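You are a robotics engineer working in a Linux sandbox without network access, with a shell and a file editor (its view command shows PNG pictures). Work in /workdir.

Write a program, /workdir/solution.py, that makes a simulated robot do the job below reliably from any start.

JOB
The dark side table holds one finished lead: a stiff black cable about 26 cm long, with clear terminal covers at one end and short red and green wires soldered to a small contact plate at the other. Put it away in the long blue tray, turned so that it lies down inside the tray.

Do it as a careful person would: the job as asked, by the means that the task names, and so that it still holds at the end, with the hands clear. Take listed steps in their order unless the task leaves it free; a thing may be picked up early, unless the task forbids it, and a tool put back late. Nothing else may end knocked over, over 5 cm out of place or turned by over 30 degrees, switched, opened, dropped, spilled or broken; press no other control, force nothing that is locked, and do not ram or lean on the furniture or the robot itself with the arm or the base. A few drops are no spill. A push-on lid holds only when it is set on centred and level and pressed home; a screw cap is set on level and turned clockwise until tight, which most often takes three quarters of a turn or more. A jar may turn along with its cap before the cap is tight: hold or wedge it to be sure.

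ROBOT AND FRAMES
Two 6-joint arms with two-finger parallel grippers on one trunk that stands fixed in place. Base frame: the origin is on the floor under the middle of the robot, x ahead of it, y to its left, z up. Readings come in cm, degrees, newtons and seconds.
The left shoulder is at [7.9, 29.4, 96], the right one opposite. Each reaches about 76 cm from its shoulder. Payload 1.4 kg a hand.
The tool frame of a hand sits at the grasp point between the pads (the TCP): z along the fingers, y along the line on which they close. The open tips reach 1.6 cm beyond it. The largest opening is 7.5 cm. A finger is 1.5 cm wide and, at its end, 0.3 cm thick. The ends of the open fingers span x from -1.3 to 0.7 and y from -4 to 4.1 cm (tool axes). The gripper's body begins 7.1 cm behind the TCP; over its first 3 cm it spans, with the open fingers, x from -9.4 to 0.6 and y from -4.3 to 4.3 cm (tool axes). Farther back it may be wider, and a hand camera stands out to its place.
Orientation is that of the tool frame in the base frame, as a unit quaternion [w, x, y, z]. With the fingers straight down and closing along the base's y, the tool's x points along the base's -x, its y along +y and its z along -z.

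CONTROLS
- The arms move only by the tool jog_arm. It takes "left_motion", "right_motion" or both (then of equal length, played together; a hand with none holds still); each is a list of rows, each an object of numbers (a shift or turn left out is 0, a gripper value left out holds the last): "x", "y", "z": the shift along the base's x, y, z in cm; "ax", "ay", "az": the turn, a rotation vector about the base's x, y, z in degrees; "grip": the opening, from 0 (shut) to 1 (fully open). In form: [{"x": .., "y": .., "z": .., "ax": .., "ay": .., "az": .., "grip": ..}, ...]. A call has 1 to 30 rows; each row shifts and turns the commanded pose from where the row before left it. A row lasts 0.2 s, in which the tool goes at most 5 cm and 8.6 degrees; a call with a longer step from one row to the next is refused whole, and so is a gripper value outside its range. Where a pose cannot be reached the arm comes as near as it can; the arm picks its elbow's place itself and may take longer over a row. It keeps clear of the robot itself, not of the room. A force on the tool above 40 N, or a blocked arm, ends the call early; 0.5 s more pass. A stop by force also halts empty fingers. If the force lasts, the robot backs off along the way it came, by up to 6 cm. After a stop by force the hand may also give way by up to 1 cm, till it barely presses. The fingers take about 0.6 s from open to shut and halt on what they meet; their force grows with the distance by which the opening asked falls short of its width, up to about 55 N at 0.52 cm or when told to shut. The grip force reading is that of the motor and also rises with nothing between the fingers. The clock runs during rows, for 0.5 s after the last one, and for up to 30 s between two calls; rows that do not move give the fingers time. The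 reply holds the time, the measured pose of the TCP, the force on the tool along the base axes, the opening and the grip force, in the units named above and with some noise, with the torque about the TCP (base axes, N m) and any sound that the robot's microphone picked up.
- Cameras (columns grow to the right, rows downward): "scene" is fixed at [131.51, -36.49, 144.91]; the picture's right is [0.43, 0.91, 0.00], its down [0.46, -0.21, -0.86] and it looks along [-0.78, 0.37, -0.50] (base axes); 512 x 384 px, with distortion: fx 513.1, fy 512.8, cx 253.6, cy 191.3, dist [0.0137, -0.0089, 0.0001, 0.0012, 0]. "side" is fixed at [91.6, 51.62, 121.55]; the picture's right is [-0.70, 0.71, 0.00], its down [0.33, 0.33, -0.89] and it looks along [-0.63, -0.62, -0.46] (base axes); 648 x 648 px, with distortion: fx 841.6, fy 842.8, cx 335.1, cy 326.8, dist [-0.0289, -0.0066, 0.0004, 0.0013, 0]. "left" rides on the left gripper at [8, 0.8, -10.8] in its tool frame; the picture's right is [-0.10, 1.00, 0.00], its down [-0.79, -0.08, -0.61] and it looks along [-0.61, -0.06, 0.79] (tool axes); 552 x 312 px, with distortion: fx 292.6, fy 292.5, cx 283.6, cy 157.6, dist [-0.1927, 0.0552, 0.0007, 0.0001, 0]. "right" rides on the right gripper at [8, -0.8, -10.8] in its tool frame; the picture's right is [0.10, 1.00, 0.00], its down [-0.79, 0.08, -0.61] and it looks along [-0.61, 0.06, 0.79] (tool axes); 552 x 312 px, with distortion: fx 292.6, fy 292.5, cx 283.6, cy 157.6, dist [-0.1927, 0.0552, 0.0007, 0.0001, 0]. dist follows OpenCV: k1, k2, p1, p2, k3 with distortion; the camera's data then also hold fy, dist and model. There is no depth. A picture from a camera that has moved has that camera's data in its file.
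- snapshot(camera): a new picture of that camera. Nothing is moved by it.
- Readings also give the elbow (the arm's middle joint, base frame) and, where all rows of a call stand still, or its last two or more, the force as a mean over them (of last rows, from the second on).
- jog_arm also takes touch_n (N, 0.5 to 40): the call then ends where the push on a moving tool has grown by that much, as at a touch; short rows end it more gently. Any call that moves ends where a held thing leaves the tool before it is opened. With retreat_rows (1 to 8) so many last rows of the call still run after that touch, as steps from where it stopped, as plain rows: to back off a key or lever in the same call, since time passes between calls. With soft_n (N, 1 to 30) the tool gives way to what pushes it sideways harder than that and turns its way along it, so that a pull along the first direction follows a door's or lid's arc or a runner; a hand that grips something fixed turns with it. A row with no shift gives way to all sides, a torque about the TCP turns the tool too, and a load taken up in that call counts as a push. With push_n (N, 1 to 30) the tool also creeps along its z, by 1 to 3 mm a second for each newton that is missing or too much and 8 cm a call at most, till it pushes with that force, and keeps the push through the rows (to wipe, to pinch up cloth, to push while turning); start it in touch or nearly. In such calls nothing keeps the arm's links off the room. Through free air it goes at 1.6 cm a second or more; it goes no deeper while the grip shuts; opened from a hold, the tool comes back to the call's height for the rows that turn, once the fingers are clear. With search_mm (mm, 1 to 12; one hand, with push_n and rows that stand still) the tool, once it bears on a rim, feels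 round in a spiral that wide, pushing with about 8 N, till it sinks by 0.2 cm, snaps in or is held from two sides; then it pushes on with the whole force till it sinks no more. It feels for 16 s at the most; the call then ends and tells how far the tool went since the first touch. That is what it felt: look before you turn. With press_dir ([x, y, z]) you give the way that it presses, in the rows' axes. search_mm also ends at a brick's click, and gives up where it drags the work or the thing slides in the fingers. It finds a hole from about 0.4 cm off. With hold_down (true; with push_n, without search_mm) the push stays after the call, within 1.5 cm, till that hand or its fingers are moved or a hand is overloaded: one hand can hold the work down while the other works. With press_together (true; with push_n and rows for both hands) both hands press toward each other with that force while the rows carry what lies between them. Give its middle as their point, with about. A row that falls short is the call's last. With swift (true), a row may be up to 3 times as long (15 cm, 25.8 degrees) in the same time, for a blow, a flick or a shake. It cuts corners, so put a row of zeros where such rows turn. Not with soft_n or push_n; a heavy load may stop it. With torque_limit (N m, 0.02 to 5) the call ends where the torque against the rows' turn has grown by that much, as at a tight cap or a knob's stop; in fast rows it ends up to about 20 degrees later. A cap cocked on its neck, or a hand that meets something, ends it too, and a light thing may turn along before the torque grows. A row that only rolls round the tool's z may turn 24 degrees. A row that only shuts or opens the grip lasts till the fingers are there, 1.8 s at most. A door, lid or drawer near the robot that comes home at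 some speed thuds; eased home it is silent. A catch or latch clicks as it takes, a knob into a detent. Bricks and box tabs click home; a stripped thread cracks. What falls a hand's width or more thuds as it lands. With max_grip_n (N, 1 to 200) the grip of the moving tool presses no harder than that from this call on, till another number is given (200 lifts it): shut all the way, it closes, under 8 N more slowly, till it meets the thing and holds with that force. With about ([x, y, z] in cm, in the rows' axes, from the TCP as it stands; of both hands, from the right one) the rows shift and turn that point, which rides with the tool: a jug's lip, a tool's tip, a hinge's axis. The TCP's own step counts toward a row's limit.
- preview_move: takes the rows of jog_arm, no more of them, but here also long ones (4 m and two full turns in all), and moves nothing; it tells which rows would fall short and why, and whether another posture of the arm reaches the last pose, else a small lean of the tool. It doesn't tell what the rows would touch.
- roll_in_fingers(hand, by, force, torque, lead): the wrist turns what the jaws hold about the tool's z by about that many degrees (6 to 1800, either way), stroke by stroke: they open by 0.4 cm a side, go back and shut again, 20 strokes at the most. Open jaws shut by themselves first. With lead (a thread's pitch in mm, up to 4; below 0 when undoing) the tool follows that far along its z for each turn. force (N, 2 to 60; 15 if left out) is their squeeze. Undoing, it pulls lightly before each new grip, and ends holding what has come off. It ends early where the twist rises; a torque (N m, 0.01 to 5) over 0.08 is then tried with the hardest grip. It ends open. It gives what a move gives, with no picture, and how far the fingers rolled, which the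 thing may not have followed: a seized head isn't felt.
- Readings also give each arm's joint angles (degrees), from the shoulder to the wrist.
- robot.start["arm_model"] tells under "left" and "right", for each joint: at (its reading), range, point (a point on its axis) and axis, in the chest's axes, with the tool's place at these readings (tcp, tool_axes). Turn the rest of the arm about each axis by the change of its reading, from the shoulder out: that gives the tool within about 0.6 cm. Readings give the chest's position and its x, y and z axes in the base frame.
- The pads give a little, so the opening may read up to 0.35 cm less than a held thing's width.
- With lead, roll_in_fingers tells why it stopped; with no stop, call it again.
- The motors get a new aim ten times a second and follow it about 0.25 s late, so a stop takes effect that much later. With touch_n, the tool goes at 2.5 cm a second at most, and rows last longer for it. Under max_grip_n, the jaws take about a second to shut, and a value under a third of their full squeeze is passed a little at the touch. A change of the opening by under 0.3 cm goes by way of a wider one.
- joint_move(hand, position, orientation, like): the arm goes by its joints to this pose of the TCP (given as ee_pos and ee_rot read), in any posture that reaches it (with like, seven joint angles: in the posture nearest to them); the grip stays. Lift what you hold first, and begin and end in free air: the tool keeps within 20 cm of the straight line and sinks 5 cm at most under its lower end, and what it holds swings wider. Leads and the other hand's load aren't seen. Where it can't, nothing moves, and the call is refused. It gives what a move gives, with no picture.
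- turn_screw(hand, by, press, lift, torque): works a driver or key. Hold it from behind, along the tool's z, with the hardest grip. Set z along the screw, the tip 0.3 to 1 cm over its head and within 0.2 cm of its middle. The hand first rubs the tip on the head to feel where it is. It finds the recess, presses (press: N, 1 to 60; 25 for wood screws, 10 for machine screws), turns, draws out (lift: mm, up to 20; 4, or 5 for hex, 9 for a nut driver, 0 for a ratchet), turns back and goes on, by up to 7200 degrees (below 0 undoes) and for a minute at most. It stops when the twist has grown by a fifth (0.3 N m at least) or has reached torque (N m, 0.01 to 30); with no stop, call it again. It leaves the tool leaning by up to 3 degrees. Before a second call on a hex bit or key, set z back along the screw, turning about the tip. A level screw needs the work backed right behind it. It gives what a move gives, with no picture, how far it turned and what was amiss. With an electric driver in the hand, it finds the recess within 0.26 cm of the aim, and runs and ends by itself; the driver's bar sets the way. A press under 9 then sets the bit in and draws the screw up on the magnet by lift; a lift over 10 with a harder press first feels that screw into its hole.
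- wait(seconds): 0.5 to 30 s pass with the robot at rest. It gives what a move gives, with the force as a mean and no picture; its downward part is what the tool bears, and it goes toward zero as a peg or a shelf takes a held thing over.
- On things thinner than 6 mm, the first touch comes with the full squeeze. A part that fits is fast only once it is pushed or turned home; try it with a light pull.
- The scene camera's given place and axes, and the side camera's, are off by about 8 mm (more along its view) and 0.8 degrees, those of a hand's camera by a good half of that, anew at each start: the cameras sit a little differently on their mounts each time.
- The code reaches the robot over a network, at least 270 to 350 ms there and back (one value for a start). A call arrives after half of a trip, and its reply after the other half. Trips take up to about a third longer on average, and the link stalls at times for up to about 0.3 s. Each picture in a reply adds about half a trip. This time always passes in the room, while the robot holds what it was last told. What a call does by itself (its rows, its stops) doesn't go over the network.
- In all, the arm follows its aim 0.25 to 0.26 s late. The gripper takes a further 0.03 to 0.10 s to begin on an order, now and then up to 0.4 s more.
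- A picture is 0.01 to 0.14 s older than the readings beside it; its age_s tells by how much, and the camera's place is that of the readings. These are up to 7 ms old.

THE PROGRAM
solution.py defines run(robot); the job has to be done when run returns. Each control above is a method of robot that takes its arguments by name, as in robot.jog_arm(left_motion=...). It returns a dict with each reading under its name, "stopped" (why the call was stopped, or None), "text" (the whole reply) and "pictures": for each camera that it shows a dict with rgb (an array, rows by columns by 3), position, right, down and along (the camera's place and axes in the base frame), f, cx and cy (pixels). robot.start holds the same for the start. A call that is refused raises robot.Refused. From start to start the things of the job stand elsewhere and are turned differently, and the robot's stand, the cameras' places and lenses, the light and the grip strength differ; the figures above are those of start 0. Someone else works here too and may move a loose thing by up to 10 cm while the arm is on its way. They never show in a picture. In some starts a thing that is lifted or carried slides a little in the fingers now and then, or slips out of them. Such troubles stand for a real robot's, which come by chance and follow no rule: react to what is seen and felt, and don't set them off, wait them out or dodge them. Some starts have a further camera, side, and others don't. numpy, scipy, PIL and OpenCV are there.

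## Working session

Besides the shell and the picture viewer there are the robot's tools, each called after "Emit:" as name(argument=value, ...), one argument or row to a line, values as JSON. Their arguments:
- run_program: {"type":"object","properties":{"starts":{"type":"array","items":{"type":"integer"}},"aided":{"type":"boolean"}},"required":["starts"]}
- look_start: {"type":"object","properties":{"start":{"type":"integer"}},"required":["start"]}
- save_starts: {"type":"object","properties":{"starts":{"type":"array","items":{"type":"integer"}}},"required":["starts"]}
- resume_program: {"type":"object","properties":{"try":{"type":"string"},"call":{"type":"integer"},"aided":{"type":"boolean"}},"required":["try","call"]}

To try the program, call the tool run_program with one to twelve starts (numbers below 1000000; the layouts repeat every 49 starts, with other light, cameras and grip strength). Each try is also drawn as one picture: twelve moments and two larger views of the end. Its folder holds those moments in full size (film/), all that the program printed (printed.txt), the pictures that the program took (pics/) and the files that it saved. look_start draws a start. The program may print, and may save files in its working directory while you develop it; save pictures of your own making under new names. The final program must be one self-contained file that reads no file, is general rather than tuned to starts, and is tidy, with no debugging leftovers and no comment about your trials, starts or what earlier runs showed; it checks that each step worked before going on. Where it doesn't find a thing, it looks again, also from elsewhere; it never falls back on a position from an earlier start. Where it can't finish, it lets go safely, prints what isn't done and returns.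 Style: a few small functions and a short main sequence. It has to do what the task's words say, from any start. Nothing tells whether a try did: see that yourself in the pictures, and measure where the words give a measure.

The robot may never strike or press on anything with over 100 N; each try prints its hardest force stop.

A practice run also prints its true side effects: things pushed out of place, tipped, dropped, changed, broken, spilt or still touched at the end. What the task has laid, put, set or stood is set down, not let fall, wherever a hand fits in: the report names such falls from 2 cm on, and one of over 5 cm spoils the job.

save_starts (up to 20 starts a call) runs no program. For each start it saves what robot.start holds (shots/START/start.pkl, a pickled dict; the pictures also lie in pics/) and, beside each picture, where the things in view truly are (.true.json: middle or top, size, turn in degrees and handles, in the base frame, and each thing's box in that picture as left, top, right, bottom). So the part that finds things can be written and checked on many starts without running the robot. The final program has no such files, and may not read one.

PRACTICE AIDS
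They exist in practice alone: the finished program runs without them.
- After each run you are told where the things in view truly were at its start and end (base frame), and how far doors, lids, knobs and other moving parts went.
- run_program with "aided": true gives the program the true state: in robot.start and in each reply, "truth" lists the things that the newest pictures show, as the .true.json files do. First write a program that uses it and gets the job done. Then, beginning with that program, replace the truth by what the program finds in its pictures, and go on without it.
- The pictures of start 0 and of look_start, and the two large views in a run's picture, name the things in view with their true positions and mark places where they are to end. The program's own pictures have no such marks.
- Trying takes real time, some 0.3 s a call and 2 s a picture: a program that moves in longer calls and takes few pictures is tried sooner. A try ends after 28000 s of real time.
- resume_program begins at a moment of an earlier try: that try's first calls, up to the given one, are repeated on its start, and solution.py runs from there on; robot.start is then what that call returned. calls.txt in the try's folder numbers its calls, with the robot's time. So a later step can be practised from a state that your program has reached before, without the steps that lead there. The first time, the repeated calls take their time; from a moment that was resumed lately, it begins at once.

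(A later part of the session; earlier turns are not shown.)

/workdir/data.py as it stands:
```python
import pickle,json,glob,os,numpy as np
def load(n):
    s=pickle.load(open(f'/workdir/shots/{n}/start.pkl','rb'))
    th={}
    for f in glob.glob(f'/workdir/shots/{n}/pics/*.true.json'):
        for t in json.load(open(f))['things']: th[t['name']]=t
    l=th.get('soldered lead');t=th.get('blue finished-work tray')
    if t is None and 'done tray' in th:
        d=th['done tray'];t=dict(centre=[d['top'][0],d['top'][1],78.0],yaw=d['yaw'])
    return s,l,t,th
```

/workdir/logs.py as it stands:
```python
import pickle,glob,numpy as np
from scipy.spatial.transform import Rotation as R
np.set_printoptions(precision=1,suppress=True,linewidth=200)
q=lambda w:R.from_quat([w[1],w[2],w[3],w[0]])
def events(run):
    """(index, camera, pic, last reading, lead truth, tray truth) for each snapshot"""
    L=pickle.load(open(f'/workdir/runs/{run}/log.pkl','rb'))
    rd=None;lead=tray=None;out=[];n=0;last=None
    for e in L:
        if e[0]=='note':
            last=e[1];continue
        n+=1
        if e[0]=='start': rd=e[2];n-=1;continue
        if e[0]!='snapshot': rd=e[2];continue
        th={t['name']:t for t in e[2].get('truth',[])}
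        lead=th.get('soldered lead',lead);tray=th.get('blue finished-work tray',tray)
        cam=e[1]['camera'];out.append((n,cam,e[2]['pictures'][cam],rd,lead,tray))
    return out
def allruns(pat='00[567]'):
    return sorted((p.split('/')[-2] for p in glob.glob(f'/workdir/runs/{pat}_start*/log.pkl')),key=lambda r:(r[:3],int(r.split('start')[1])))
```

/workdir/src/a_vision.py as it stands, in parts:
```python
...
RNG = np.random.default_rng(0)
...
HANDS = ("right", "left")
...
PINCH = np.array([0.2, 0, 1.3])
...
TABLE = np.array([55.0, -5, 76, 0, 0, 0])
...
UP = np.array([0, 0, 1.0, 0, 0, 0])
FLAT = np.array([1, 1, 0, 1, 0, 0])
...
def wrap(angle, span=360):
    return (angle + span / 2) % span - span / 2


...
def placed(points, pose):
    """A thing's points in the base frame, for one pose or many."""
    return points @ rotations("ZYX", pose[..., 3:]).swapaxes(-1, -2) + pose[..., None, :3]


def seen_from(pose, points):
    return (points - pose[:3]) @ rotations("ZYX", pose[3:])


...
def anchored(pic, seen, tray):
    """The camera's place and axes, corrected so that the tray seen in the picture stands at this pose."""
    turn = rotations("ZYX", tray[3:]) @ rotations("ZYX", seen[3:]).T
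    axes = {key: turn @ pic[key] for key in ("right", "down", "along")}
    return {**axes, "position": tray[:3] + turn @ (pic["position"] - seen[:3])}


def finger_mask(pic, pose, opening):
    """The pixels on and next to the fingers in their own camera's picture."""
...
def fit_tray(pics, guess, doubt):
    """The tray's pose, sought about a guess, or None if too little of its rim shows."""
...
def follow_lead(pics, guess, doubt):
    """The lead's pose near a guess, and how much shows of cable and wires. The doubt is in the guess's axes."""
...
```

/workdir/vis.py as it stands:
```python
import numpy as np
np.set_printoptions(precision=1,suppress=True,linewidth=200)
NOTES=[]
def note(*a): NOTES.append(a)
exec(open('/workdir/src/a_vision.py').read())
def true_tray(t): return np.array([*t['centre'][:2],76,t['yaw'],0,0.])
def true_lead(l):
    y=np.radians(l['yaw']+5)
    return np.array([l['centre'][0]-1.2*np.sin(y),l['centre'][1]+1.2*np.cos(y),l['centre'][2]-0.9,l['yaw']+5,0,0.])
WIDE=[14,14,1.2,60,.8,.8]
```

```bash
cd /workdir && cat > t6.py <<'EOF'
from vis import *
from logs import *
from data import load
import sys
def pose_of(rd,h):
    turn=q(rd[h+'_ee_rot']);hd,side,tip=(turn*Rotation.from_euler('y',np.pi)).as_euler('ZXY',degrees=True)
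    return np.r_[rd[h+'_ee_pos']+turn.apply(PINCH),hd,-tip,side]
for run in allruns()[int(sys.argv[1])::2]:
    n=int(run.split('start')[1]);s,l,t,_=load(n);T=true_tray(t);P=s['pictures']
    a=fit_tray([P['scene']],TABLE,WIDE);tray=a*FLAT+76*UP;b=fit_tray([P['side']],tray,[2,2,1.5,1.5,1,1])
    place={'scene':anchored(P['scene'],a,tray),'side':anchored(P['side'],b,tray)}
    bias=(tray-T)*[1,1,0,0,0,0];out=f'{n} bias {bias[:2]}'
    ev=events(run);seen_hover=seen_held=False
    for k,(i,cam,pic,rd,lt,tt) in enumerate(ev):
        if rd is None:continue
        if cam in HANDS:
            p=pose_of(rd,cam);op=rd[cam+'_opening'];pic={**pic,'fingers':finger_mask(pic,p,op)}
            L=true_lead(lt)
            if 2<op<5 and 78.8<p[2]<84 and not seen_hover:
                seen_hover=True;g=L+bias;g[2]=76.3
                f,c,w=follow_lead([pic],g,[1.6,2,0.9,3,3,15])
                out+=f' | hover g{seen_from(L,g[:3])[:2]} e{seen_from(L,f[:3])} yaw {wrap(f[3]-L[3]):.0f} c{c:.2f}'
            if op<1 and p[2]>80 and not seen_held:
                seen_held=True;Tn=true_tray(tt)
                f=fit_tray([pic],tray,[2,2,1,3,3,3]);sh=NOTES[-1][3]
                if f is None: out+=' | HAND TRAY NONE'
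                else: out+=f' | pinch in tray {seen_from(f,p[:3])} vs read {seen_from(Tn+[0,0,0,wrap(tray[3]-Tn[3]),0,0],p[:3])} lead y {seen_from(Tn*FLAT+[0,0,0,wrap(tray[3]-Tn[3]),0,0],L[:3])[1]:.1f} dyaw {wrap(f[3]-Tn[3],180):.0f} sh {sh:.2f}'
                sc={**ev[k-1][2],**place['scene']};assert ev[k-1][1]=='scene'
                sets=[[sc]]
                if ev[k+1][1]=='side': sets.append([sc,{**ev[k+1][2],**place['side']}])
                for pics in sets:
                    f=fit_tray(pics,tray,[5,5,.01,10,.01,.01]);nt=NOTES[-1]
                    out+=f'\n      track{len(pics)} {None if f is None else (f-tray)[[0,1,3]]} {nt[3]:.2f} {nt[4]}'
                    g=L+bias+RNG.normal(size=6)*[.5,.5,.4,2,1,5];g[:2]+=2.5*np.array([np.cos(np.radians(L[3])),np.sin(np.radians(L[3]))])*RNG.choice([-1,1])
                    f,c,w=follow_lead(pics,g,[3,.7,.5,3,2,15])
                    out+=f' held e{seen_from(L+bias,f[:3])} c{c:.2f} w{w:.2f}'
    print(out,flush=True)
EOF
export OMP_NUM_THREADS=1 OPENBLAS_NUM_THREADS=1; (python3 t6.py 0 > t6_0.txt 2>&1 & python3 t6.py 1 > t6_1.txt 2>&1; wait); cat t6_0.txt t6_1.txt | sed 's/  */ /g' | cut -c1-220
```

```text
1 bias [-1.4 0. ] | hover g[-0.7 1.2] e[3.1 2.1 1. ] yaw -3 c0.78 | pinch in tray [2.2 0.8 7.1] vs read [1.5 1.9 8.1] lead y 1.2 dyaw -5 sh 0.35
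 track1 [ 0. 0. -0.1] 0.92 [42.4 41.7] held e[ 0.3 -0.2 -0.1] c0.87 w0.91
2 bias [ 1.7 -0.5] | hover g[ 1.5 -0.9] e[ 2.9 1.2 -0.1] yaw -1 c0.93 | pinch in tray [-2.2 0.7 6.3] vs read [-0.6 1.1 6.9] lead y 0.7 dyaw 0 sh 0.37
 track1 [-0. -0. 0.2] 0.95 [42.3 42.1] held e[-0.2 -0.3 -0.1] c0.69 w0.78
5 bias [0.6 0.8] | hover g[0.3 0.9] e[ 1.1 0.6 -0.4] yaw 1 c0.77 | pinch in tray [-4.6 1.2 7.2] vs read [-3.4 1.3 6.9] lead y 1.8 dyaw 2 sh 0.42
 track1 [-0. 0. -0.] 0.85 [37.6 37.5] held e[ 0.5 -0.4 -0.4] c0.74 w0.80
7 bias [ 0. -0.4] | hover g[-0.1 -0.3] e[ 1.7 0.8 -0.1] yaw 3 c0.94 | pinch in tray [-1.4 1.1 6.9] vs read [-0.7 0.6 7.2] lead y 0.9 dyaw 5 sh 0.38
 track1 [ 0. 0. -0.1] 0.95 [43. 42.9] held e[-0. 0.3 -0.3] c0.82 w0.93
9 bias [-0.4 0.2] | hover g[-0.3 0.3] e[ 1.9 -0.3 -0.2] yaw -3 c0.87 | pinch in tray [-1.7 0.6 5.8] vs read [-2. 0.2 6.6] lead y 1.0 dyaw -1 sh 0.32
 track1 [-0.1 -0.1 -0.1] 0.75 [32.7 32.6] held e[ 0.4 -0.6 0.4] c0.83 w0.91
11 bias [0.5 0.4] | hover g[-0.5 0.4] e[-1.1 0. 0.2] yaw 3 c0.92 | pinch in tray [-0.9 0.4 6.5] vs read [-0.5 0. 7.2] lead y 0.2 dyaw 2 sh 0.38
 track1 [-0. 0. -0.1] 0.80 [31.7 31.6] held e[-0.2 0. 0.9] c0.75 w0.20
 track2 [-0. 0. -0.] 0.98 [39.3 39.1] held e[0.5 0.4 0.1] c0.77 w0.16
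13 bias [-0.4 1.2] | hover g[-0.7 -1. ] e[0. 0.3 0.2] yaw -2 c0.92 | pinch in tray [-3.8 -1.2 6.5] vs read [-3.4 -1.5 7. ] lead y -1.4 dyaw -1 sh 0.37
 track1 [ 0. 0. -0.1] 0.83 [39.1 38.7] held e[ 0. 0.1 -0.5] c0.76 w0.45
 track2 [ 0.1 -0. 0.1] 1.00 [40.3 38.4] held e[0.1 0.2 0.1] c0.96 w0.81
15 bias [1.7 1.7] | hover g[-2.2 -1.1] e[-2.1 -1.4 0.5] yaw 1 c0.94 | pinch in tray [-2.8 -1.2 7.5] vs read [-1. -0.7 7.3] lead y -0.7 dyaw -2 sh 0.33
 track1 [-0.1 0.2 -0.8] 0.78 [32.3 31.1] held e[ 1.5 0.5 -0.4] c0.42 w0.63
 track2 [0. 0. 0.1] 1.00 [38. 37.8] held e[ 0.2 -0.1 0.1] c0.93 w0.97
17 bias [ 0.2 -0.3] | pinch in tray [ 0.5 -0.1 7.3] vs read [-0.3 0.3 6.8] lead y 0.5 dyaw -4 sh 0.32
 track1 [-0. 0. 0.4] 0.77 [33.9 33. ] held e[ 0.6 0.2 -0.2] c0.29 w0.55
 track2 [-0. -0. 0.1] 0.93 [35. 34.6] held e[ 0.1 0. -0.4] c0.93 w0.91
19 bias [-0.5 0.8] | hover g[0.4 0.9] e[3.6 2.7 1.1] yaw -2 c0.88 | pinch in tray [-0.6 1.2 6.6] vs read [1.8 1.7 8. ] lead y 1.6 dyaw -1 sh 0.37
 track1 [-0. -0. 0.] 0.88 [36. 36.] held e[0.5 0.2 0.1] c0.60 w0.73
 track2 [-0. 0. -0.1] 1.00 [35.5 35.5] held e[ 0.2 0. -0.2] c0.95 w0.96
21 bias [-2.3 2.9] | hover g[-1.2 -3.5] e[-0.2 0.2 -0.9] yaw 1 c0.93 | pinch in tray [-5.3 0.5 6.8] vs read [-4.6 -0.2 6.7] lead y 0.2 dyaw 1 sh 0.40
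 track1 [-0. -0. 0.] 0.93 [45.9 45.8] held e[ 0.2 0.2 -0. ] c0.85 w0.82
 track2 [ 0. -0. -0.] 1.00 [42.6 42.5] held e[0.2 0.3 0.2] c0.85 w0.81
3 bias [0.3 0.2] | hover g[-0.1 -0.4] e[-0.9 0.5 -0.3] yaw 0 c0.85 | pinch in tray [-3. -2.2 7.8] vs read [-2.3 -2.7 7.7] lead y -2.2 dyaw -1 sh 0.40
 track1 [-0. 0. -0.5] 0.90 [40.5 40.2] held e[0.1 0.4 0. ] c0.63 w0.15
4 bias [-1. 0.5] | hover g[-0. -1.2] e[ 0.5 -0.1 0.2] yaw 0 c0.92 | pinch in tray [-2.5 0.3 6.8] vs read [-2.5 -0.2 6.8] lead y 0.1 dyaw 0 sh 0.38
 track1 [ 0. -0. 0.1] 0.92 [39.1 38.8] held e[ 1. -0.1 -0.2] c0.86 w0.62
6 bias [-0.1 0.8] | hover g[ 0.3 -0.8] e[-0.1 -1.3 0.5] yaw 2 c0.98 | pinch in tray [-2.1 -2.3 6.8] vs read [-2.5 -1.6 7. ] lead y -1.7 dyaw -1 sh 0.35
 track1 [ 0. 0. -0.2] 0.78 [35.6 35.4] held e[ 0.2 0.3 -0.1] c0.72 w0.25
8 bias [-1.8 -0.6] | hover g[ 1.8 -0.6] e[-0.4 0.2 0.5] yaw 2 c0.87 | pinch in tray [ 3. -1.1 6.2] vs read [ 0.9 -1.2 6.5] lead y -0.6 dyaw 1 sh 0.32
 track1 [-0. -0. 0.2] 0.97 [45.7 45.2] held e[ 0.6 0. -0. ] c0.86 w0.65
10 bias [-0.6 -0. ] | hover g[ 0.5 -0.4] e[-1.2 0.1 -0. ] yaw -1 c0.95 | pinch in tray [ 0.1 -0.7 6.5] vs read [-0.6 -1. 6.8] lead y -0.9 dyaw -1 sh 0.35
 track1 [ 0. -0. 0.2] 0.90 [37.1 36.5] held e[-0.1 0.7 0.6] c0.83 w0.75
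12 bias [-1.4 0.7] | hover g[-1. 1.2] e[-0.3 -0.2 -0.4] yaw -4 c0.75 | pinch in tray [-0.8 -0.9 7.3] vs read [-1.3 -0.4 6.3] lead y -0.2 dyaw -4 sh 0.33
 track1 [0. 0. 0.] 0.88 [38.2 38.2] held e[ 0.7 -0.5 0.4] c0.87 w0.85
 track2 [-0. -0. -0.] 0.92 [35.9 35.8] held e[-0.2 0.1 -0.2] c0.87 w0.77
14 bias [ 1.5 -0.4] | hover g[-1. 1.1] e[-1.7 -1.2 0.5] yaw -3 c0.95 | pinch in tray [-1. -1.7 7.2] vs read [-1.1 -1. 7.4] lead y -1.0 dyaw -3 sh 0.37
 track1 [-0. 0. 0.] 0.85 [32.1 32. ] held e[ 0.8 -0.1 -0.4] c0.89 w0.89
 track2 [0. 0. 0.1] 0.97 [36.6 36.5] held e[ 0.5 -0. 0.4] c0.88 w0.92
16 bias [-0.7 0.9] | hover g[-1.1 0.4] e[ 1.2 -0.1 -0.3] yaw -2 c0.85 | pinch in tray [-4.4 1. 6.2] vs read [-3.4 0.6 7.3] lead y 1.3 dyaw 1 sh 0.43
 track1 [-0. 0. -0.2] 0.93 [48.8 48.3] held e[ 0.2 -0.7 -0.3] c0.71 w0.69
 track2 [-0. 0. -0.1] 1.00 [46.3 46.1] held e[ 0.1 -0.6 -0. ] c0.75 w0.68
18 bias [ 0.6 -0.4] | hover g[0.1 0.7] e[-0.8 -0.7 0.4] yaw 5 c0.82 | pinch in tray [-0.2 1.4 7.2] vs read [0.3 1.7 7.2] lead y 1.5 dyaw 5 sh 0.38
 track1 [ 0. -0. 0.2] 0.68 [31.2 30.8] held e[ 0.3 0. -0.2] c0.70 w0.44
 track2 [ 0. 0. -0.2] 1.00 [31.1 30.9] held e[ 0.8 0.1 -0.1] c0.89 w0.97
20 bias [-1.5 0.6] | pinch in tray [ 0. -0.3 6.5] vs read [-1.2 -0.1 7. ] lead y 0.0 dyaw 1 sh 0.37
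 track1 [ 0. -0. 0.2] 0.85 [32.9 32.7] held e[ 0.7 0.4 -0.3] c0.62 w0.27
 track2 [ 0. -0. 0.2] 1.00 [36.2 36. ] held e[0.2 0.1 0.2] c0.75 w0.90
22 bias [1.1 0.6] | hover g[ 0.7 -1. ] e[ 1.6 0.7 -0.2] yaw -3 c0.81 | pinch in tray [-0.9 0.4 6.7] vs read [-0.5 0.6 6.7] lead y 0.5 dyaw -3 sh 0.35
 track1 [ 0. -0. 0.2] 0.70 [29.6 28.4] held e[ 0.8 -0.3 0.4] c0.40 w0.59
 track2 [0.1 0.1 0.3] 0.95 [33. 30.7] held e[-0.3 0.2 -0.2] c0.47 w0.65
```

```bash
cd /workdir && cat > t7.py <<'EOF'
from vis import *
from logs import *
from data import load
import sys
exec(open('t6.py').read().split('for run in')[0].split('import sys')[1])
for run in allruns()[int(sys.argv[1])::2]:
    n=int(run.split('start')[1]);s,l,t,_=load(n);T=true_tray(t);P=s['pictures']
    a=fit_tray([P['scene']],TABLE,WIDE);tray=a*FLAT+76*UP
    bias=(tray-T)*[1,1,0,0,0,0];out=f'{n} bias {bias[:2]}'
    ev=events(run);held=None
    for k,(i,cam,pic,rd,lt,tt) in enumerate(ev):
        if cam in HANDS and rd[cam+'_opening']<1: held=1
        if cam in HANDS and held and rd[cam+'_opening']>7:
            p=pose_of(rd,cam);pic={**pic,'fingers':finger_mask(pic,p,7.5)}
            Tn=true_tray(tt);Tn[3]+=180*(abs(wrap(Tn[3]-tray[3]))>90);g=Tn+bias
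            for rep in range(2):
                f=fit_tray([pic],g,[2.5,2.5,1.5,3,3,3]);sh=NOTES[-1][3]
                shift=p[:3]-placed(seen_from(f,p[:3])[None],g)[0]
                out+=f' | {cam[0]} tray in hand frame - truth {g[:3]+shift-Tn[:3]} rot {(f-g)[3:]} sh {sh:.2f}'
            break
    print(out,flush=True)
EOF
export OMP_NUM_THREADS=1 OPENBLAS_NUM_THREADS=1; (python3 t7.py 0 > t6_0.txt 2>&1 & python3 t7.py 1 > t6_1.txt 2>&1; wait); sort -n t6_0.txt t6_1.txt | sed 's/  */ /g; s/tray in hand frame - truth//g' | cut -c1-220
```

```text
1 bias [-1.4 0. ] | r  [-0.4 1.4 0.7] rot [-5. -5.3 -2.5] sh 0.83 | r  [1.4 2.2 0.8] rot [-3.3 2.6 -0.6] sh 0.67
2 bias [ 1.7 -0.5] | r  [0.8 0.7 0.5] rot [ 0.1 -1.5 -1.2] sh 1.00 | r  [0.8 0.6 0.5] rot [ 0. -1.5 -1. ] sh 1.00
3 bias [0.3 0.2] | r  [ 0.4 0.1 -0.1] rot [-1.2 1.9 1.2] sh 0.85 | r  [ 0.5 0. -0.1] rot [-1.3 1.9 1.4] sh 0.85
4 bias [-0.9 0.5] | r  [ 0.4 -0.1 0.1] rot [ 0.7 -0.1 2.4] sh 0.95 | r  [ 0.4 -0.1 0.2] rot [ 0.6 -0. 2.4] sh 0.95
5 bias [0.6 0.8] | r  [-0.1 0.3 -0.3] rot [ 3.1 0.4 -0.5] sh 1.00 | r  [-0.1 0.2 -0.3] rot [ 3.1 0.4 -0.4] sh 1.00
6 bias [-0. 0.8] | r  [0.1 1.2 0. ] rot [-1.4 -3.1 0.2] sh 1.00 | r  [ 0.1 1.2 -0. ] rot [-1.5 -3.1 0.2] sh 1.00
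7 bias [ 0. -0.3] | r  [ 0.4 -0.2 0.2] rot [ 4.1 -0.7 -0.2] sh 0.80 | r  [ 0.5 -0.2 0.2] rot [ 4.2 -0.4 0.1] sh 0.80
8 bias [-1.8 -0.6] | r  [0.5 0.5 0.6] rot [1. 0.8 1.9] sh 1.00 | r  [0.5 0.5 0.6] rot [1. 0.7 1.9] sh 1.00
9 bias [-0.4 0.2] | l  [-0.1 -0.5 0.7] rot [-1.7 -2.4 -0.9] sh 0.67 | l  [-0.1 -0.5 0.7] rot [-1.7 -2.4 -0.9] sh 0.67
10 bias [-0.8 -0. ] | r  [ 0.8 -0.7 0.3] rot [-0.5 0.3 0.5] sh 0.85 | r  [ 0.7 -0.7 0.3] rot [-0.5 0.3 0.3] sh 0.85
11 bias [0.5 0.4] | r  [ 0.5 -0.2 0.9] rot [ 1.7 -0.1 -0.9] sh 0.87 | r  [ 0.6 -0.2 0.9] rot [ 1.7 -0.2 -0.7] sh 0.87
12 bias [-1.4 0.7] | r  [ 0.1 0.8 -0.8] rot [-4.7 2.2 2.6] sh 1.00 | r  [ 0.1 0.7 -0.9] rot [-4.7 2.1 2.7] sh 1.00
13 bias [-0.4 1.2] | r  [ 0.6 -0.4 0.3] rot [-1.2 0.2 0.7] sh 0.97 | r  [ 0.6 -0.5 0.3] rot [-1.2 0.3 0.7] sh 0.97
14 bias [ 1.6 -0.4] | r  [-0.2 1.3 -0.2] rot [-3.3 -1.3 -0.4] sh 0.97 | r  [-0.2 1.3 -0.3] rot [-3.2 -1.3 -0.6] sh 0.97
15 bias [1.8 1.9] | r  [-0.6 -0.4 -0.6] rot [-1. -1.4 -2.6] sh 0.72 | r  [-0.5 -0.5 -0.6] rot [-1. -1.3 -2.3] sh 0.72
16 bias [-0.7 0.9] | r  [1. 0.3 0.7] rot [ 1. -1.7 0. ] sh 1.00 | r  [1.1 0.2 0.7] rot [ 1.1 -1.6 0. ] sh 1.00
17 bias [ 0.3 -0.3] | r  [ 0.1 0.4 -0.1] rot [-4.1 -1.6 1.4] sh 0.90 | r  [ 0.2 0.4 -0.1] rot [-4. -1.7 1.6] sh 0.90
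18 bias [ 0.6 -0.4] | r  [-0.6 0.2 -0. ] rot [ 4.9 -0.7 -0.4] sh 0.83 | r  [-0.6 0.2 -0. ] rot [ 5. -0.7 -0.4] sh 0.83
19 bias [-0.5 0.8] | r  [0.2 1.1 1.1] rot [-1. -2.8 -3.4] sh 0.82 | r  [0.2 1.1 1.1] rot [-1. -2.8 -3.4] sh 0.82
20 bias [-1.4 0.7] | r  [0.5 0.5 0.2] rot [ 0.2 0.5 -0.4] sh 1.00 | r  [0.4 0.5 0.3] rot [ 0.2 0.5 -0.5] sh 1.00
21 bias [-2.3 2.9] | r  [ 0.4 -0.6 0.1] rot [ 1.7 2.7 -0.3] sh 1.00 | r  [ 0.4 -0.7 0.2] rot [ 1.8 2.8 -0.3] sh 1.00
22 bias [1.2 0.7] | r  [-0. 0.5 -0.1] rot [-2.7 -0.5 -1.3] sh 0.82 | r  [ 0. 0.5 -0.1] rot [-2.7 -0.4 -1.2] sh 0.82
```

```bash
cd /workdir && cat src/a_vision.py
```

```text
"""Lay the finished lead down inside the long blue tray.

Lengths are in cm, angles in degrees. A thing's pose is [x, y, z, yaw, pitch, roll];
a hand's pose is [x, y, z, heading, lean, side], taken at the pinch between its fingertips.
"""
from itertools import product

import cv2
import numpy as np
from scipy.spatial.transform import Rotation

RNG = np.random.default_rng(0)

# The tray: its rim's outline, anticlockwise, with the outline's direction at each point.
TRAY_HALF, TRAY_HEIGHT, TRAY_FLOOR = np.array([17.1, 5.62]), 4.0, 0.4
RIM = np.array([(s * x, s * y, TRAY_HEIGHT) for s in (1, -1) for x, y in
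                [*product(np.linspace(-15.3, 15.3, 20), [-TRAY_HALF[1]]),
                 *product([TRAY_HALF[0]], np.linspace(-3.8, 3.8, 10))]])
RIM_WAY = np.repeat([[1, 0, 0], [0, 1, 0], [-1, 0, 0], [0, -1, 0]], [20, 10, 20, 10], 0)

# The lead: its centre line about its middle, from the terminal covers to the contact plate.
LEAD_LINE = np.array([[-12.7, -1.45, 0.7], [-10.2, -1.0, 0.8], [-9, -0.93, 0.5], [-7, -0.56, 0.38],
                      [-5, -0.25, 0.22], [-3, -0.04, 0.1], [-1, 0.04, 0.02], [1, -0.05, 0],
                      [3, -0.23, 0.03], [5, -0.45, 0.15], [7.5, -0.67, 0.45], [8.2, -0.7, 0.7],
                      [11, -0.92, 1.2], [12.7, -1.0, 1.1]])
LEAD_ROLLS = (0, -120)
CABLE_RADIUS = 0.3
CABLE_X = np.linspace(-9.3, 7.4, 22)
WIRE_X = np.array([-10.6, -10.0, 8.1, 8.7, 9.4, 10.1, 10.7])
END_X = np.array([11.4, 12.0])

# The robot: places on the hand are in tool axes.
HANDS = ("right", "left")
ARM_BASE = {"left": np.array([6.0, 30, 96]), "right": np.array([6.0, -30, 96])}
PARKED = {"left": np.array([28.0, 42, 100, 0, 0, 0]), "right": np.array([26.0, -24, 100, 0, 0, 0])}
UPPER_ARM, FOREARM, WRIST_LINK = 26.4, 25.22, 7.4
WRIST = np.array([-4.4, 0, -16.63])
PINCH = np.array([0.2, 0, 1.3])
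FINGER = np.array([[0.7, 0, 1.6], [0.7, 0.3, 1.6], [-1.3, 0, 1.6], [-9.4, 0, -7.1], [0.6, 2.6, -6.2], [0.6, 2.6, -9]])
PALM = np.array([[0.6, y, z] for y in (-4.3, 4.3) for z in (-6.8, -9.5)])
FULL_OPENING = 7.5

# The table top's middle, and how high above it the hands work.
TABLE = np.array([55.0, -5, 76, 0, 0, 0])
HOVER_HEIGHTS, CARRY_HEIGHT, CLEAR_HEIGHT, LOOK_HEIGHT = (7.5, 3.5), 5.8, 12.0, 21.0
UP = np.array([0, 0, 1.0, 0, 0, 0])
FLAT = np.array([1, 1, 0, 1, 0, 0])


# ------------------------------------------------------------------ geometry

def wrap(angle, span=360):
    return (angle + span / 2) % span - span / 2


def rotations(order, angles):
    matrices = Rotation.from_euler(order, angles.reshape(-1, 3), degrees=True).as_matrix()
    return matrices.reshape(angles.shape + (3,))


def placed(points, pose):
    """A thing's points in the base frame, for one pose or many."""
    return points @ rotations("ZYX", pose[..., 3:]).swapaxes(-1, -2) + pose[..., None, :3]


def seen_from(pose, points):
    return (points - pose[:3]) @ rotations("ZYX", pose[3:])


def lead_points(x):
    return np.stack([np.interp(x, LEAD_LINE[:, 0], column) for column in LEAD_LINE.T], -1)


def tool_axes(pose):
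    return rotations("ZXY", pose[..., [3, 5, 4]] * [1, 1, -1] + [0, 0, 180])


def beyond_rim(tray, points):
    """How far points lie outside the tray's rim, seen from above; below 0 within it."""
    over = np.abs(seen_from(tray, points)[..., :2]) - TRAY_HALF
    return np.linalg.norm(over.clip(0), axis=-1) + over.max(-1).clip(max=0)


def resting(leads, tray):
    """These poses at the height and pitch at which the table, the tray's floor or its rim bears the lead."""
    x, slopes = np.linspace(-12.5, 12.5, 26), np.linspace(-0.4, 0.4, 21)
    out = beyond_rim(tray, placed(lead_points(x), leads * [1, 1, 1, 1, 0, 1]))
    ground = np.interp(out, [-1.0, -0.7, 0.2, 0.5], [TRAY_FLOOR, TRAY_HEIGHT, TRAY_HEIGHT, 0])
    heights = np.array([(ground - slope * x).max(1) for slope in slopes])
    return np.c_[leads[:, :2], tray[2] + CABLE_RADIUS + heights.min(0), leads[:, 3],
                 -np.degrees(slopes[heights.argmin(0)]), leads[:, 5]]


def lies_in_tray(lead, tray):
    points = placed(LEAD_LINE, lead)
    return beyond_rim(tray, points).max() < 0 and points[:, 2].max() < tray[2] + TRAY_HEIGHT - 0.6


# ------------------------------------------------------------------ pictures

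def project(pic, points):
    """Pixel columns, rows and pixels per cm of points in the base frame."""
    axes = np.array([pic["right"], pic["down"], pic["along"]], np.float32)
    x, y, depth = np.moveaxis((points - pic["position"]).astype(np.float32) @ axes.T, -1, 0)
    depth = np.maximum(depth, 0.1)
    x, y = x / depth, y / depth
    k1, k2, p1, p2, k3 = map(float, pic.get("dist", np.zeros(5)))
    r = np.minimum(x * x + y * y, 2.5)
    bend = 1 + r * (k1 + r * (k2 + r * k3))
    u = pic["cx"] + pic["f"] * (x * bend + 2 * p1 * x * y + p2 * (r + 2 * x * x))
    v = pic["cy"] + pic.get("fy", pic["f"]) * (y * bend + 2 * p2 * x * y + p1 * (r + 2 * y * y))
    return u, v, pic["f"] / depth


def rays(pic, pixels):
    lens = np.array([[pic["f"], 0, pic["cx"]], [0, pic.get("fy", pic["f"]), pic["cy"]], [0, 0, 1]])
    flat = cv2.undistortPoints(pixels[:, None].astype(float), lens, pic.get("dist"))[:, 0]
    return flat @ [pic["right"], pic["down"]] + pic["along"]


def anchored(pic, seen, tray):
    """The camera's place and axes, corrected so that the tray seen in the picture stands at this pose."""
    turn = rotations("ZYX", tray[3:]) @ rotations("ZYX", seen[3:]).T
    axes = {key: turn @ pic[key] for key in ("right", "down", "along")}
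    return {**axes, "position": tray[:3] + turn @ (pic["position"] - seen[:3])}


def finger_mask(pic, pose, opening):
    """The pixels on and next to the fingers in their own camera's picture."""
    mask = np.zeros(pic["rgb"].shape[:2], np.uint8)
    finger = FINGER + [0, opening / 2, 0]
    for part in (finger, finger * [1, -1, 1], PALM):
        u, v, _ = project(pic, pose[:3] + (part - PINCH) @ tool_axes(pose).T)
        cv2.fillConvexPoly(mask, cv2.convexHull(np.c_[u, v].astype(np.int32)), 1)
    return cv2.dilate(mask, np.ones((17, 17))) > 0


def colours(pic):
    return cv2.split(cv2.GaussianBlur(pic["rgb"].astype(np.float32), (0, 0), 0.65))


def across(pic, layer, poses, points, ways, offsets):
    """A layer's values at offsets (cm, px) across a line on a thing; NaN outside the picture."""
    both = project(pic, placed(np.r_[points, points + 0.3 * ways], poses))
    (u, u2), (v, v2), (scale, _) = (np.split(c, 2, -1) for c in both)
    length = np.hypot(u2 - u, v2 - v) + 1e-6
    du, dv = (v - v2) / length, (u2 - u) / length
    return [cv2.remap(layer, u + (cm * scale + px) * du, v + (cm * scale + px) * dv, cv2.INTER_LINEAR,
                      borderValue=np.nan) for cm, px in offsets]


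def evolve(score, poses, jitter, rounds=25, keep=40, brood=300):
    """Improve a set of poses by differential evolution. Gives the best ones, best first."""
    values = score(poses)
    for n in range(rounds):
        best = np.argsort(-values)[:keep]
        a, b, c = poses[RNG.choice(best, (3, brood))]
        young = a + 0.6 * (b - c) + RNG.normal(size=a.shape) * jitter * 0.87 ** n
        poses, values = np.r_[poses[best], young], np.r_[values[best], score(young)]
    return poses[np.argsort(-values)[:keep]]


def tray_layer(pic):
    """How much each pixel has of the tray's blue; NaN on the fingers."""
    red, _, blue = colours(pic)
    layer = np.minimum(blue, 3 * (blue - red)).clip(0)
    layer /= max(np.percentile(layer, 99.5), 100)
    layer[pic.get("fingers", False)] = np.nan
    return layer


def rim_evidence(pic, layer, poses, slack):
    inner, outer = across(pic, layer, poses, RIM, RIM_WAY, [(-slack, -1.2), (slack, 1.2)])
    return np.nan_to_num((inner - outer).clip(0, 0.6) - 0.3 * (outer > 0.7) - 0.3 * (inner < 0.2))


def fit_tray(pics, guess, doubt):
    """The tray's pose, sought about a guess, or None if too little of its rim shows."""
    layers = [tray_layer(pic) for pic in pics]

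    def edges(poses, slack=0.0):
        return np.array([rim_evidence(pic, layer, poses, slack) for pic, layer in zip(pics, layers)])

    def score(slack):
        return lambda poses: edges(poses, slack).mean((0, 2)) - 0.003 * (((poses - guess) / doubt) ** 2).sum(1)

    poses = guess + RNG.normal(size=(20000, 6)) * doubt * RNG.choice([0.3, 1], (20000, 1))
    jitter = np.minimum(np.divide(doubt, 2), [0.6, 0.6, 0.5, 2, 1.5, 1.5])
    poses = evolve(score(0.4), poses, jitter, rounds=8, keep=100, brood=800)
    pose = evolve(score(0.0), np.r_[poses, [guess]], jitter, rounds=30)[0]
    share = (edges(pose[None]) > 0.15).any(0).mean()
    note("tray fit", len(pics), pose, share, edges(np.array([pose, guess])).mean((0, 2)) * 100)  # DEV
    return pose if share > 0.25 else None


def lead_layers(pic):
    """How dark each pixel is, and how much it has of the wires' red or green."""
    r, g, b = colours(pic)
    grey = (r + g + b) / 3
    colour = np.maximum(r - 2 * g + np.minimum(g, b), np.minimum(g - r, 2.5 * (g - b))).clip(0)
    return -np.log(grey + 10), colour / (cv2.GaussianBlur(grey, (0, 0), 4) + 30)


def ridge(pic, layer, poses, x, half_width=CABLE_RADIUS):
    """How far a layer stands out from both sides at places x along the lead."""
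    points = lead_points(x)
    offsets = [(-half_width - 0.3, -1.5), (half_width + 0.3, 1.5)] + [(k * half_width, 0) for k in (-0.6, 0, 0.6)]
    left, right, *middle = across(pic, layer, poses, points, lead_points(x + 1) - points, offsets)
    return np.nan_to_num(np.max(middle, 0) - np.maximum(left, right))


def lead_evidence(pic, layers, poses):
    """How much shows at these poses of the black cable, of the coloured wires, and of covers and plate."""
    dark, colour = layers
    cable = np.tanh(ridge(pic, dark, poses, CABLE_X) / 0.35).clip(-0.2).mean(1)
    tint = np.tanh(ridge(pic, colour, poses, np.r_[CABLE_X[[0, -2, -1]], WIRE_X]) / 0.25).clip(0)
    ends = np.c_[ridge(pic, -dark, poses, -END_X, 1.1), ridge(pic, dark, poses, END_X, 1.3)]
    return cable, tint[:, 3:].mean(1) - 0.3 * tint[:, :3].mean(1), np.tanh(ends / 0.5).mean(1)


def lead_seeds(pic, tray, roll):
    """Resting poses that have one of their wire ends on a coloured spot of the picture."""
    spots = cv2.morphologyEx(lead_layers(pic)[1], cv2.MORPH_TOPHAT, np.ones((15, 15)))
    spots = cv2.GaussianBlur(spots, (0, 0), 1)
    v, u = np.nonzero(spots == cv2.dilate(spots, np.ones((9, 9))))
    way = rays(pic, np.c_[u, v][np.argsort(-spots[v, u])])
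    low, high = (pic["position"] + way * (tray[2] + z - pic["position"][2]) / np.minimum(way[:, 2:], -1e-3)
                 for z in (1.2, TRAY_HEIGHT + 1.2))
    ends = np.r_[low[np.linalg.norm((low - TABLE[:3])[:, :2], axis=1) < 45][:20], high[beyond_rim(tray, high) < 9][:6]]
    turns = np.array([[0, 0, 0, yaw, 0, roll] for yaw in np.arange(0, 360, 2.5)])
    offsets = placed(lead_points([-10.2, 9.4]), turns).swapaxes(0, 1)
    seeds = [np.c_[end - offset, turns[:, 3:]] for offset in offsets for end in ends]
    return resting(np.reshape(seeds, (-1, 6)), tray)


def fit_lead(pics, groups, oddness):
    """The best pose that grows from these groups of seeds, and how much shows there of cable and wires."""
    layers = [lead_layers(pic) for pic in pics]

    def evidence(poses):
        return np.array([lead_evidence(pic, both, poses) for pic, both in zip(pics, layers)]).T

    def score(poses):
        return ([1, 0.8, 0.3] @ evidence(poses)).mean(1) - 0.02 * oddness(poses)

    poses = np.array([evolve(score, seeds, [0.5, 0.5, 0.2, 2, 0.7, 8])[0] for seeds in groups])
    pose = poses[np.argmax(score(poses))]
    note("lead fit", pose, (evidence(pose[None])[0].T * 100).round().tolist())  # DEV
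    return pose, *evidence(pose[None])[0, :2].max(1)


def find_lead(pics, tray):
    """The lead's pose, wherever it has come to rest, or None."""
    def oddness(poses):
        level = poses * [1, 1, 0, 1, 0, 1] + (tray[2] + CABLE_RADIUS) * UP
        gaps = (poses - [level, resting(poses, tray)]) / [1, 1, 0.8, 1, 2, 1]
        return (gaps ** 2).sum(2).min(0) + (((poses[:, 5:] - LEAD_ROLLS) / 25) ** 2).min(1)

    groups = [lead_seeds(pic, tray, roll) for pic in pics for roll in LEAD_ROLLS]
    groups = [seeds for seeds in groups if len(seeds)]
    if not groups:
        return None
    pose, cable, wires = fit_lead(pics, groups, oddness)
    return pose if cable > 0.5 and wires > 0.4 else None


def follow_lead(pics, guess, doubt):
    """The lead's pose near a guess, and how much shows of cable and wires. The doubt is in the guess's axes."""
    def oddness(poses):
        return ((np.c_[seen_from(guess * FLAT, poses[:, :3] * [1, 1, 0])[:, :2], (poses - guess)[:, 2:]] / doubt) ** 2).sum(1)

    steps = RNG.normal(size=(15000, 6)) * doubt
    steps[:, :3] = placed(steps[:, :3], guess * [0, 0, 0, 1, 0, 0])
    return fit_lead(pics, [guess + steps], oddness)
```

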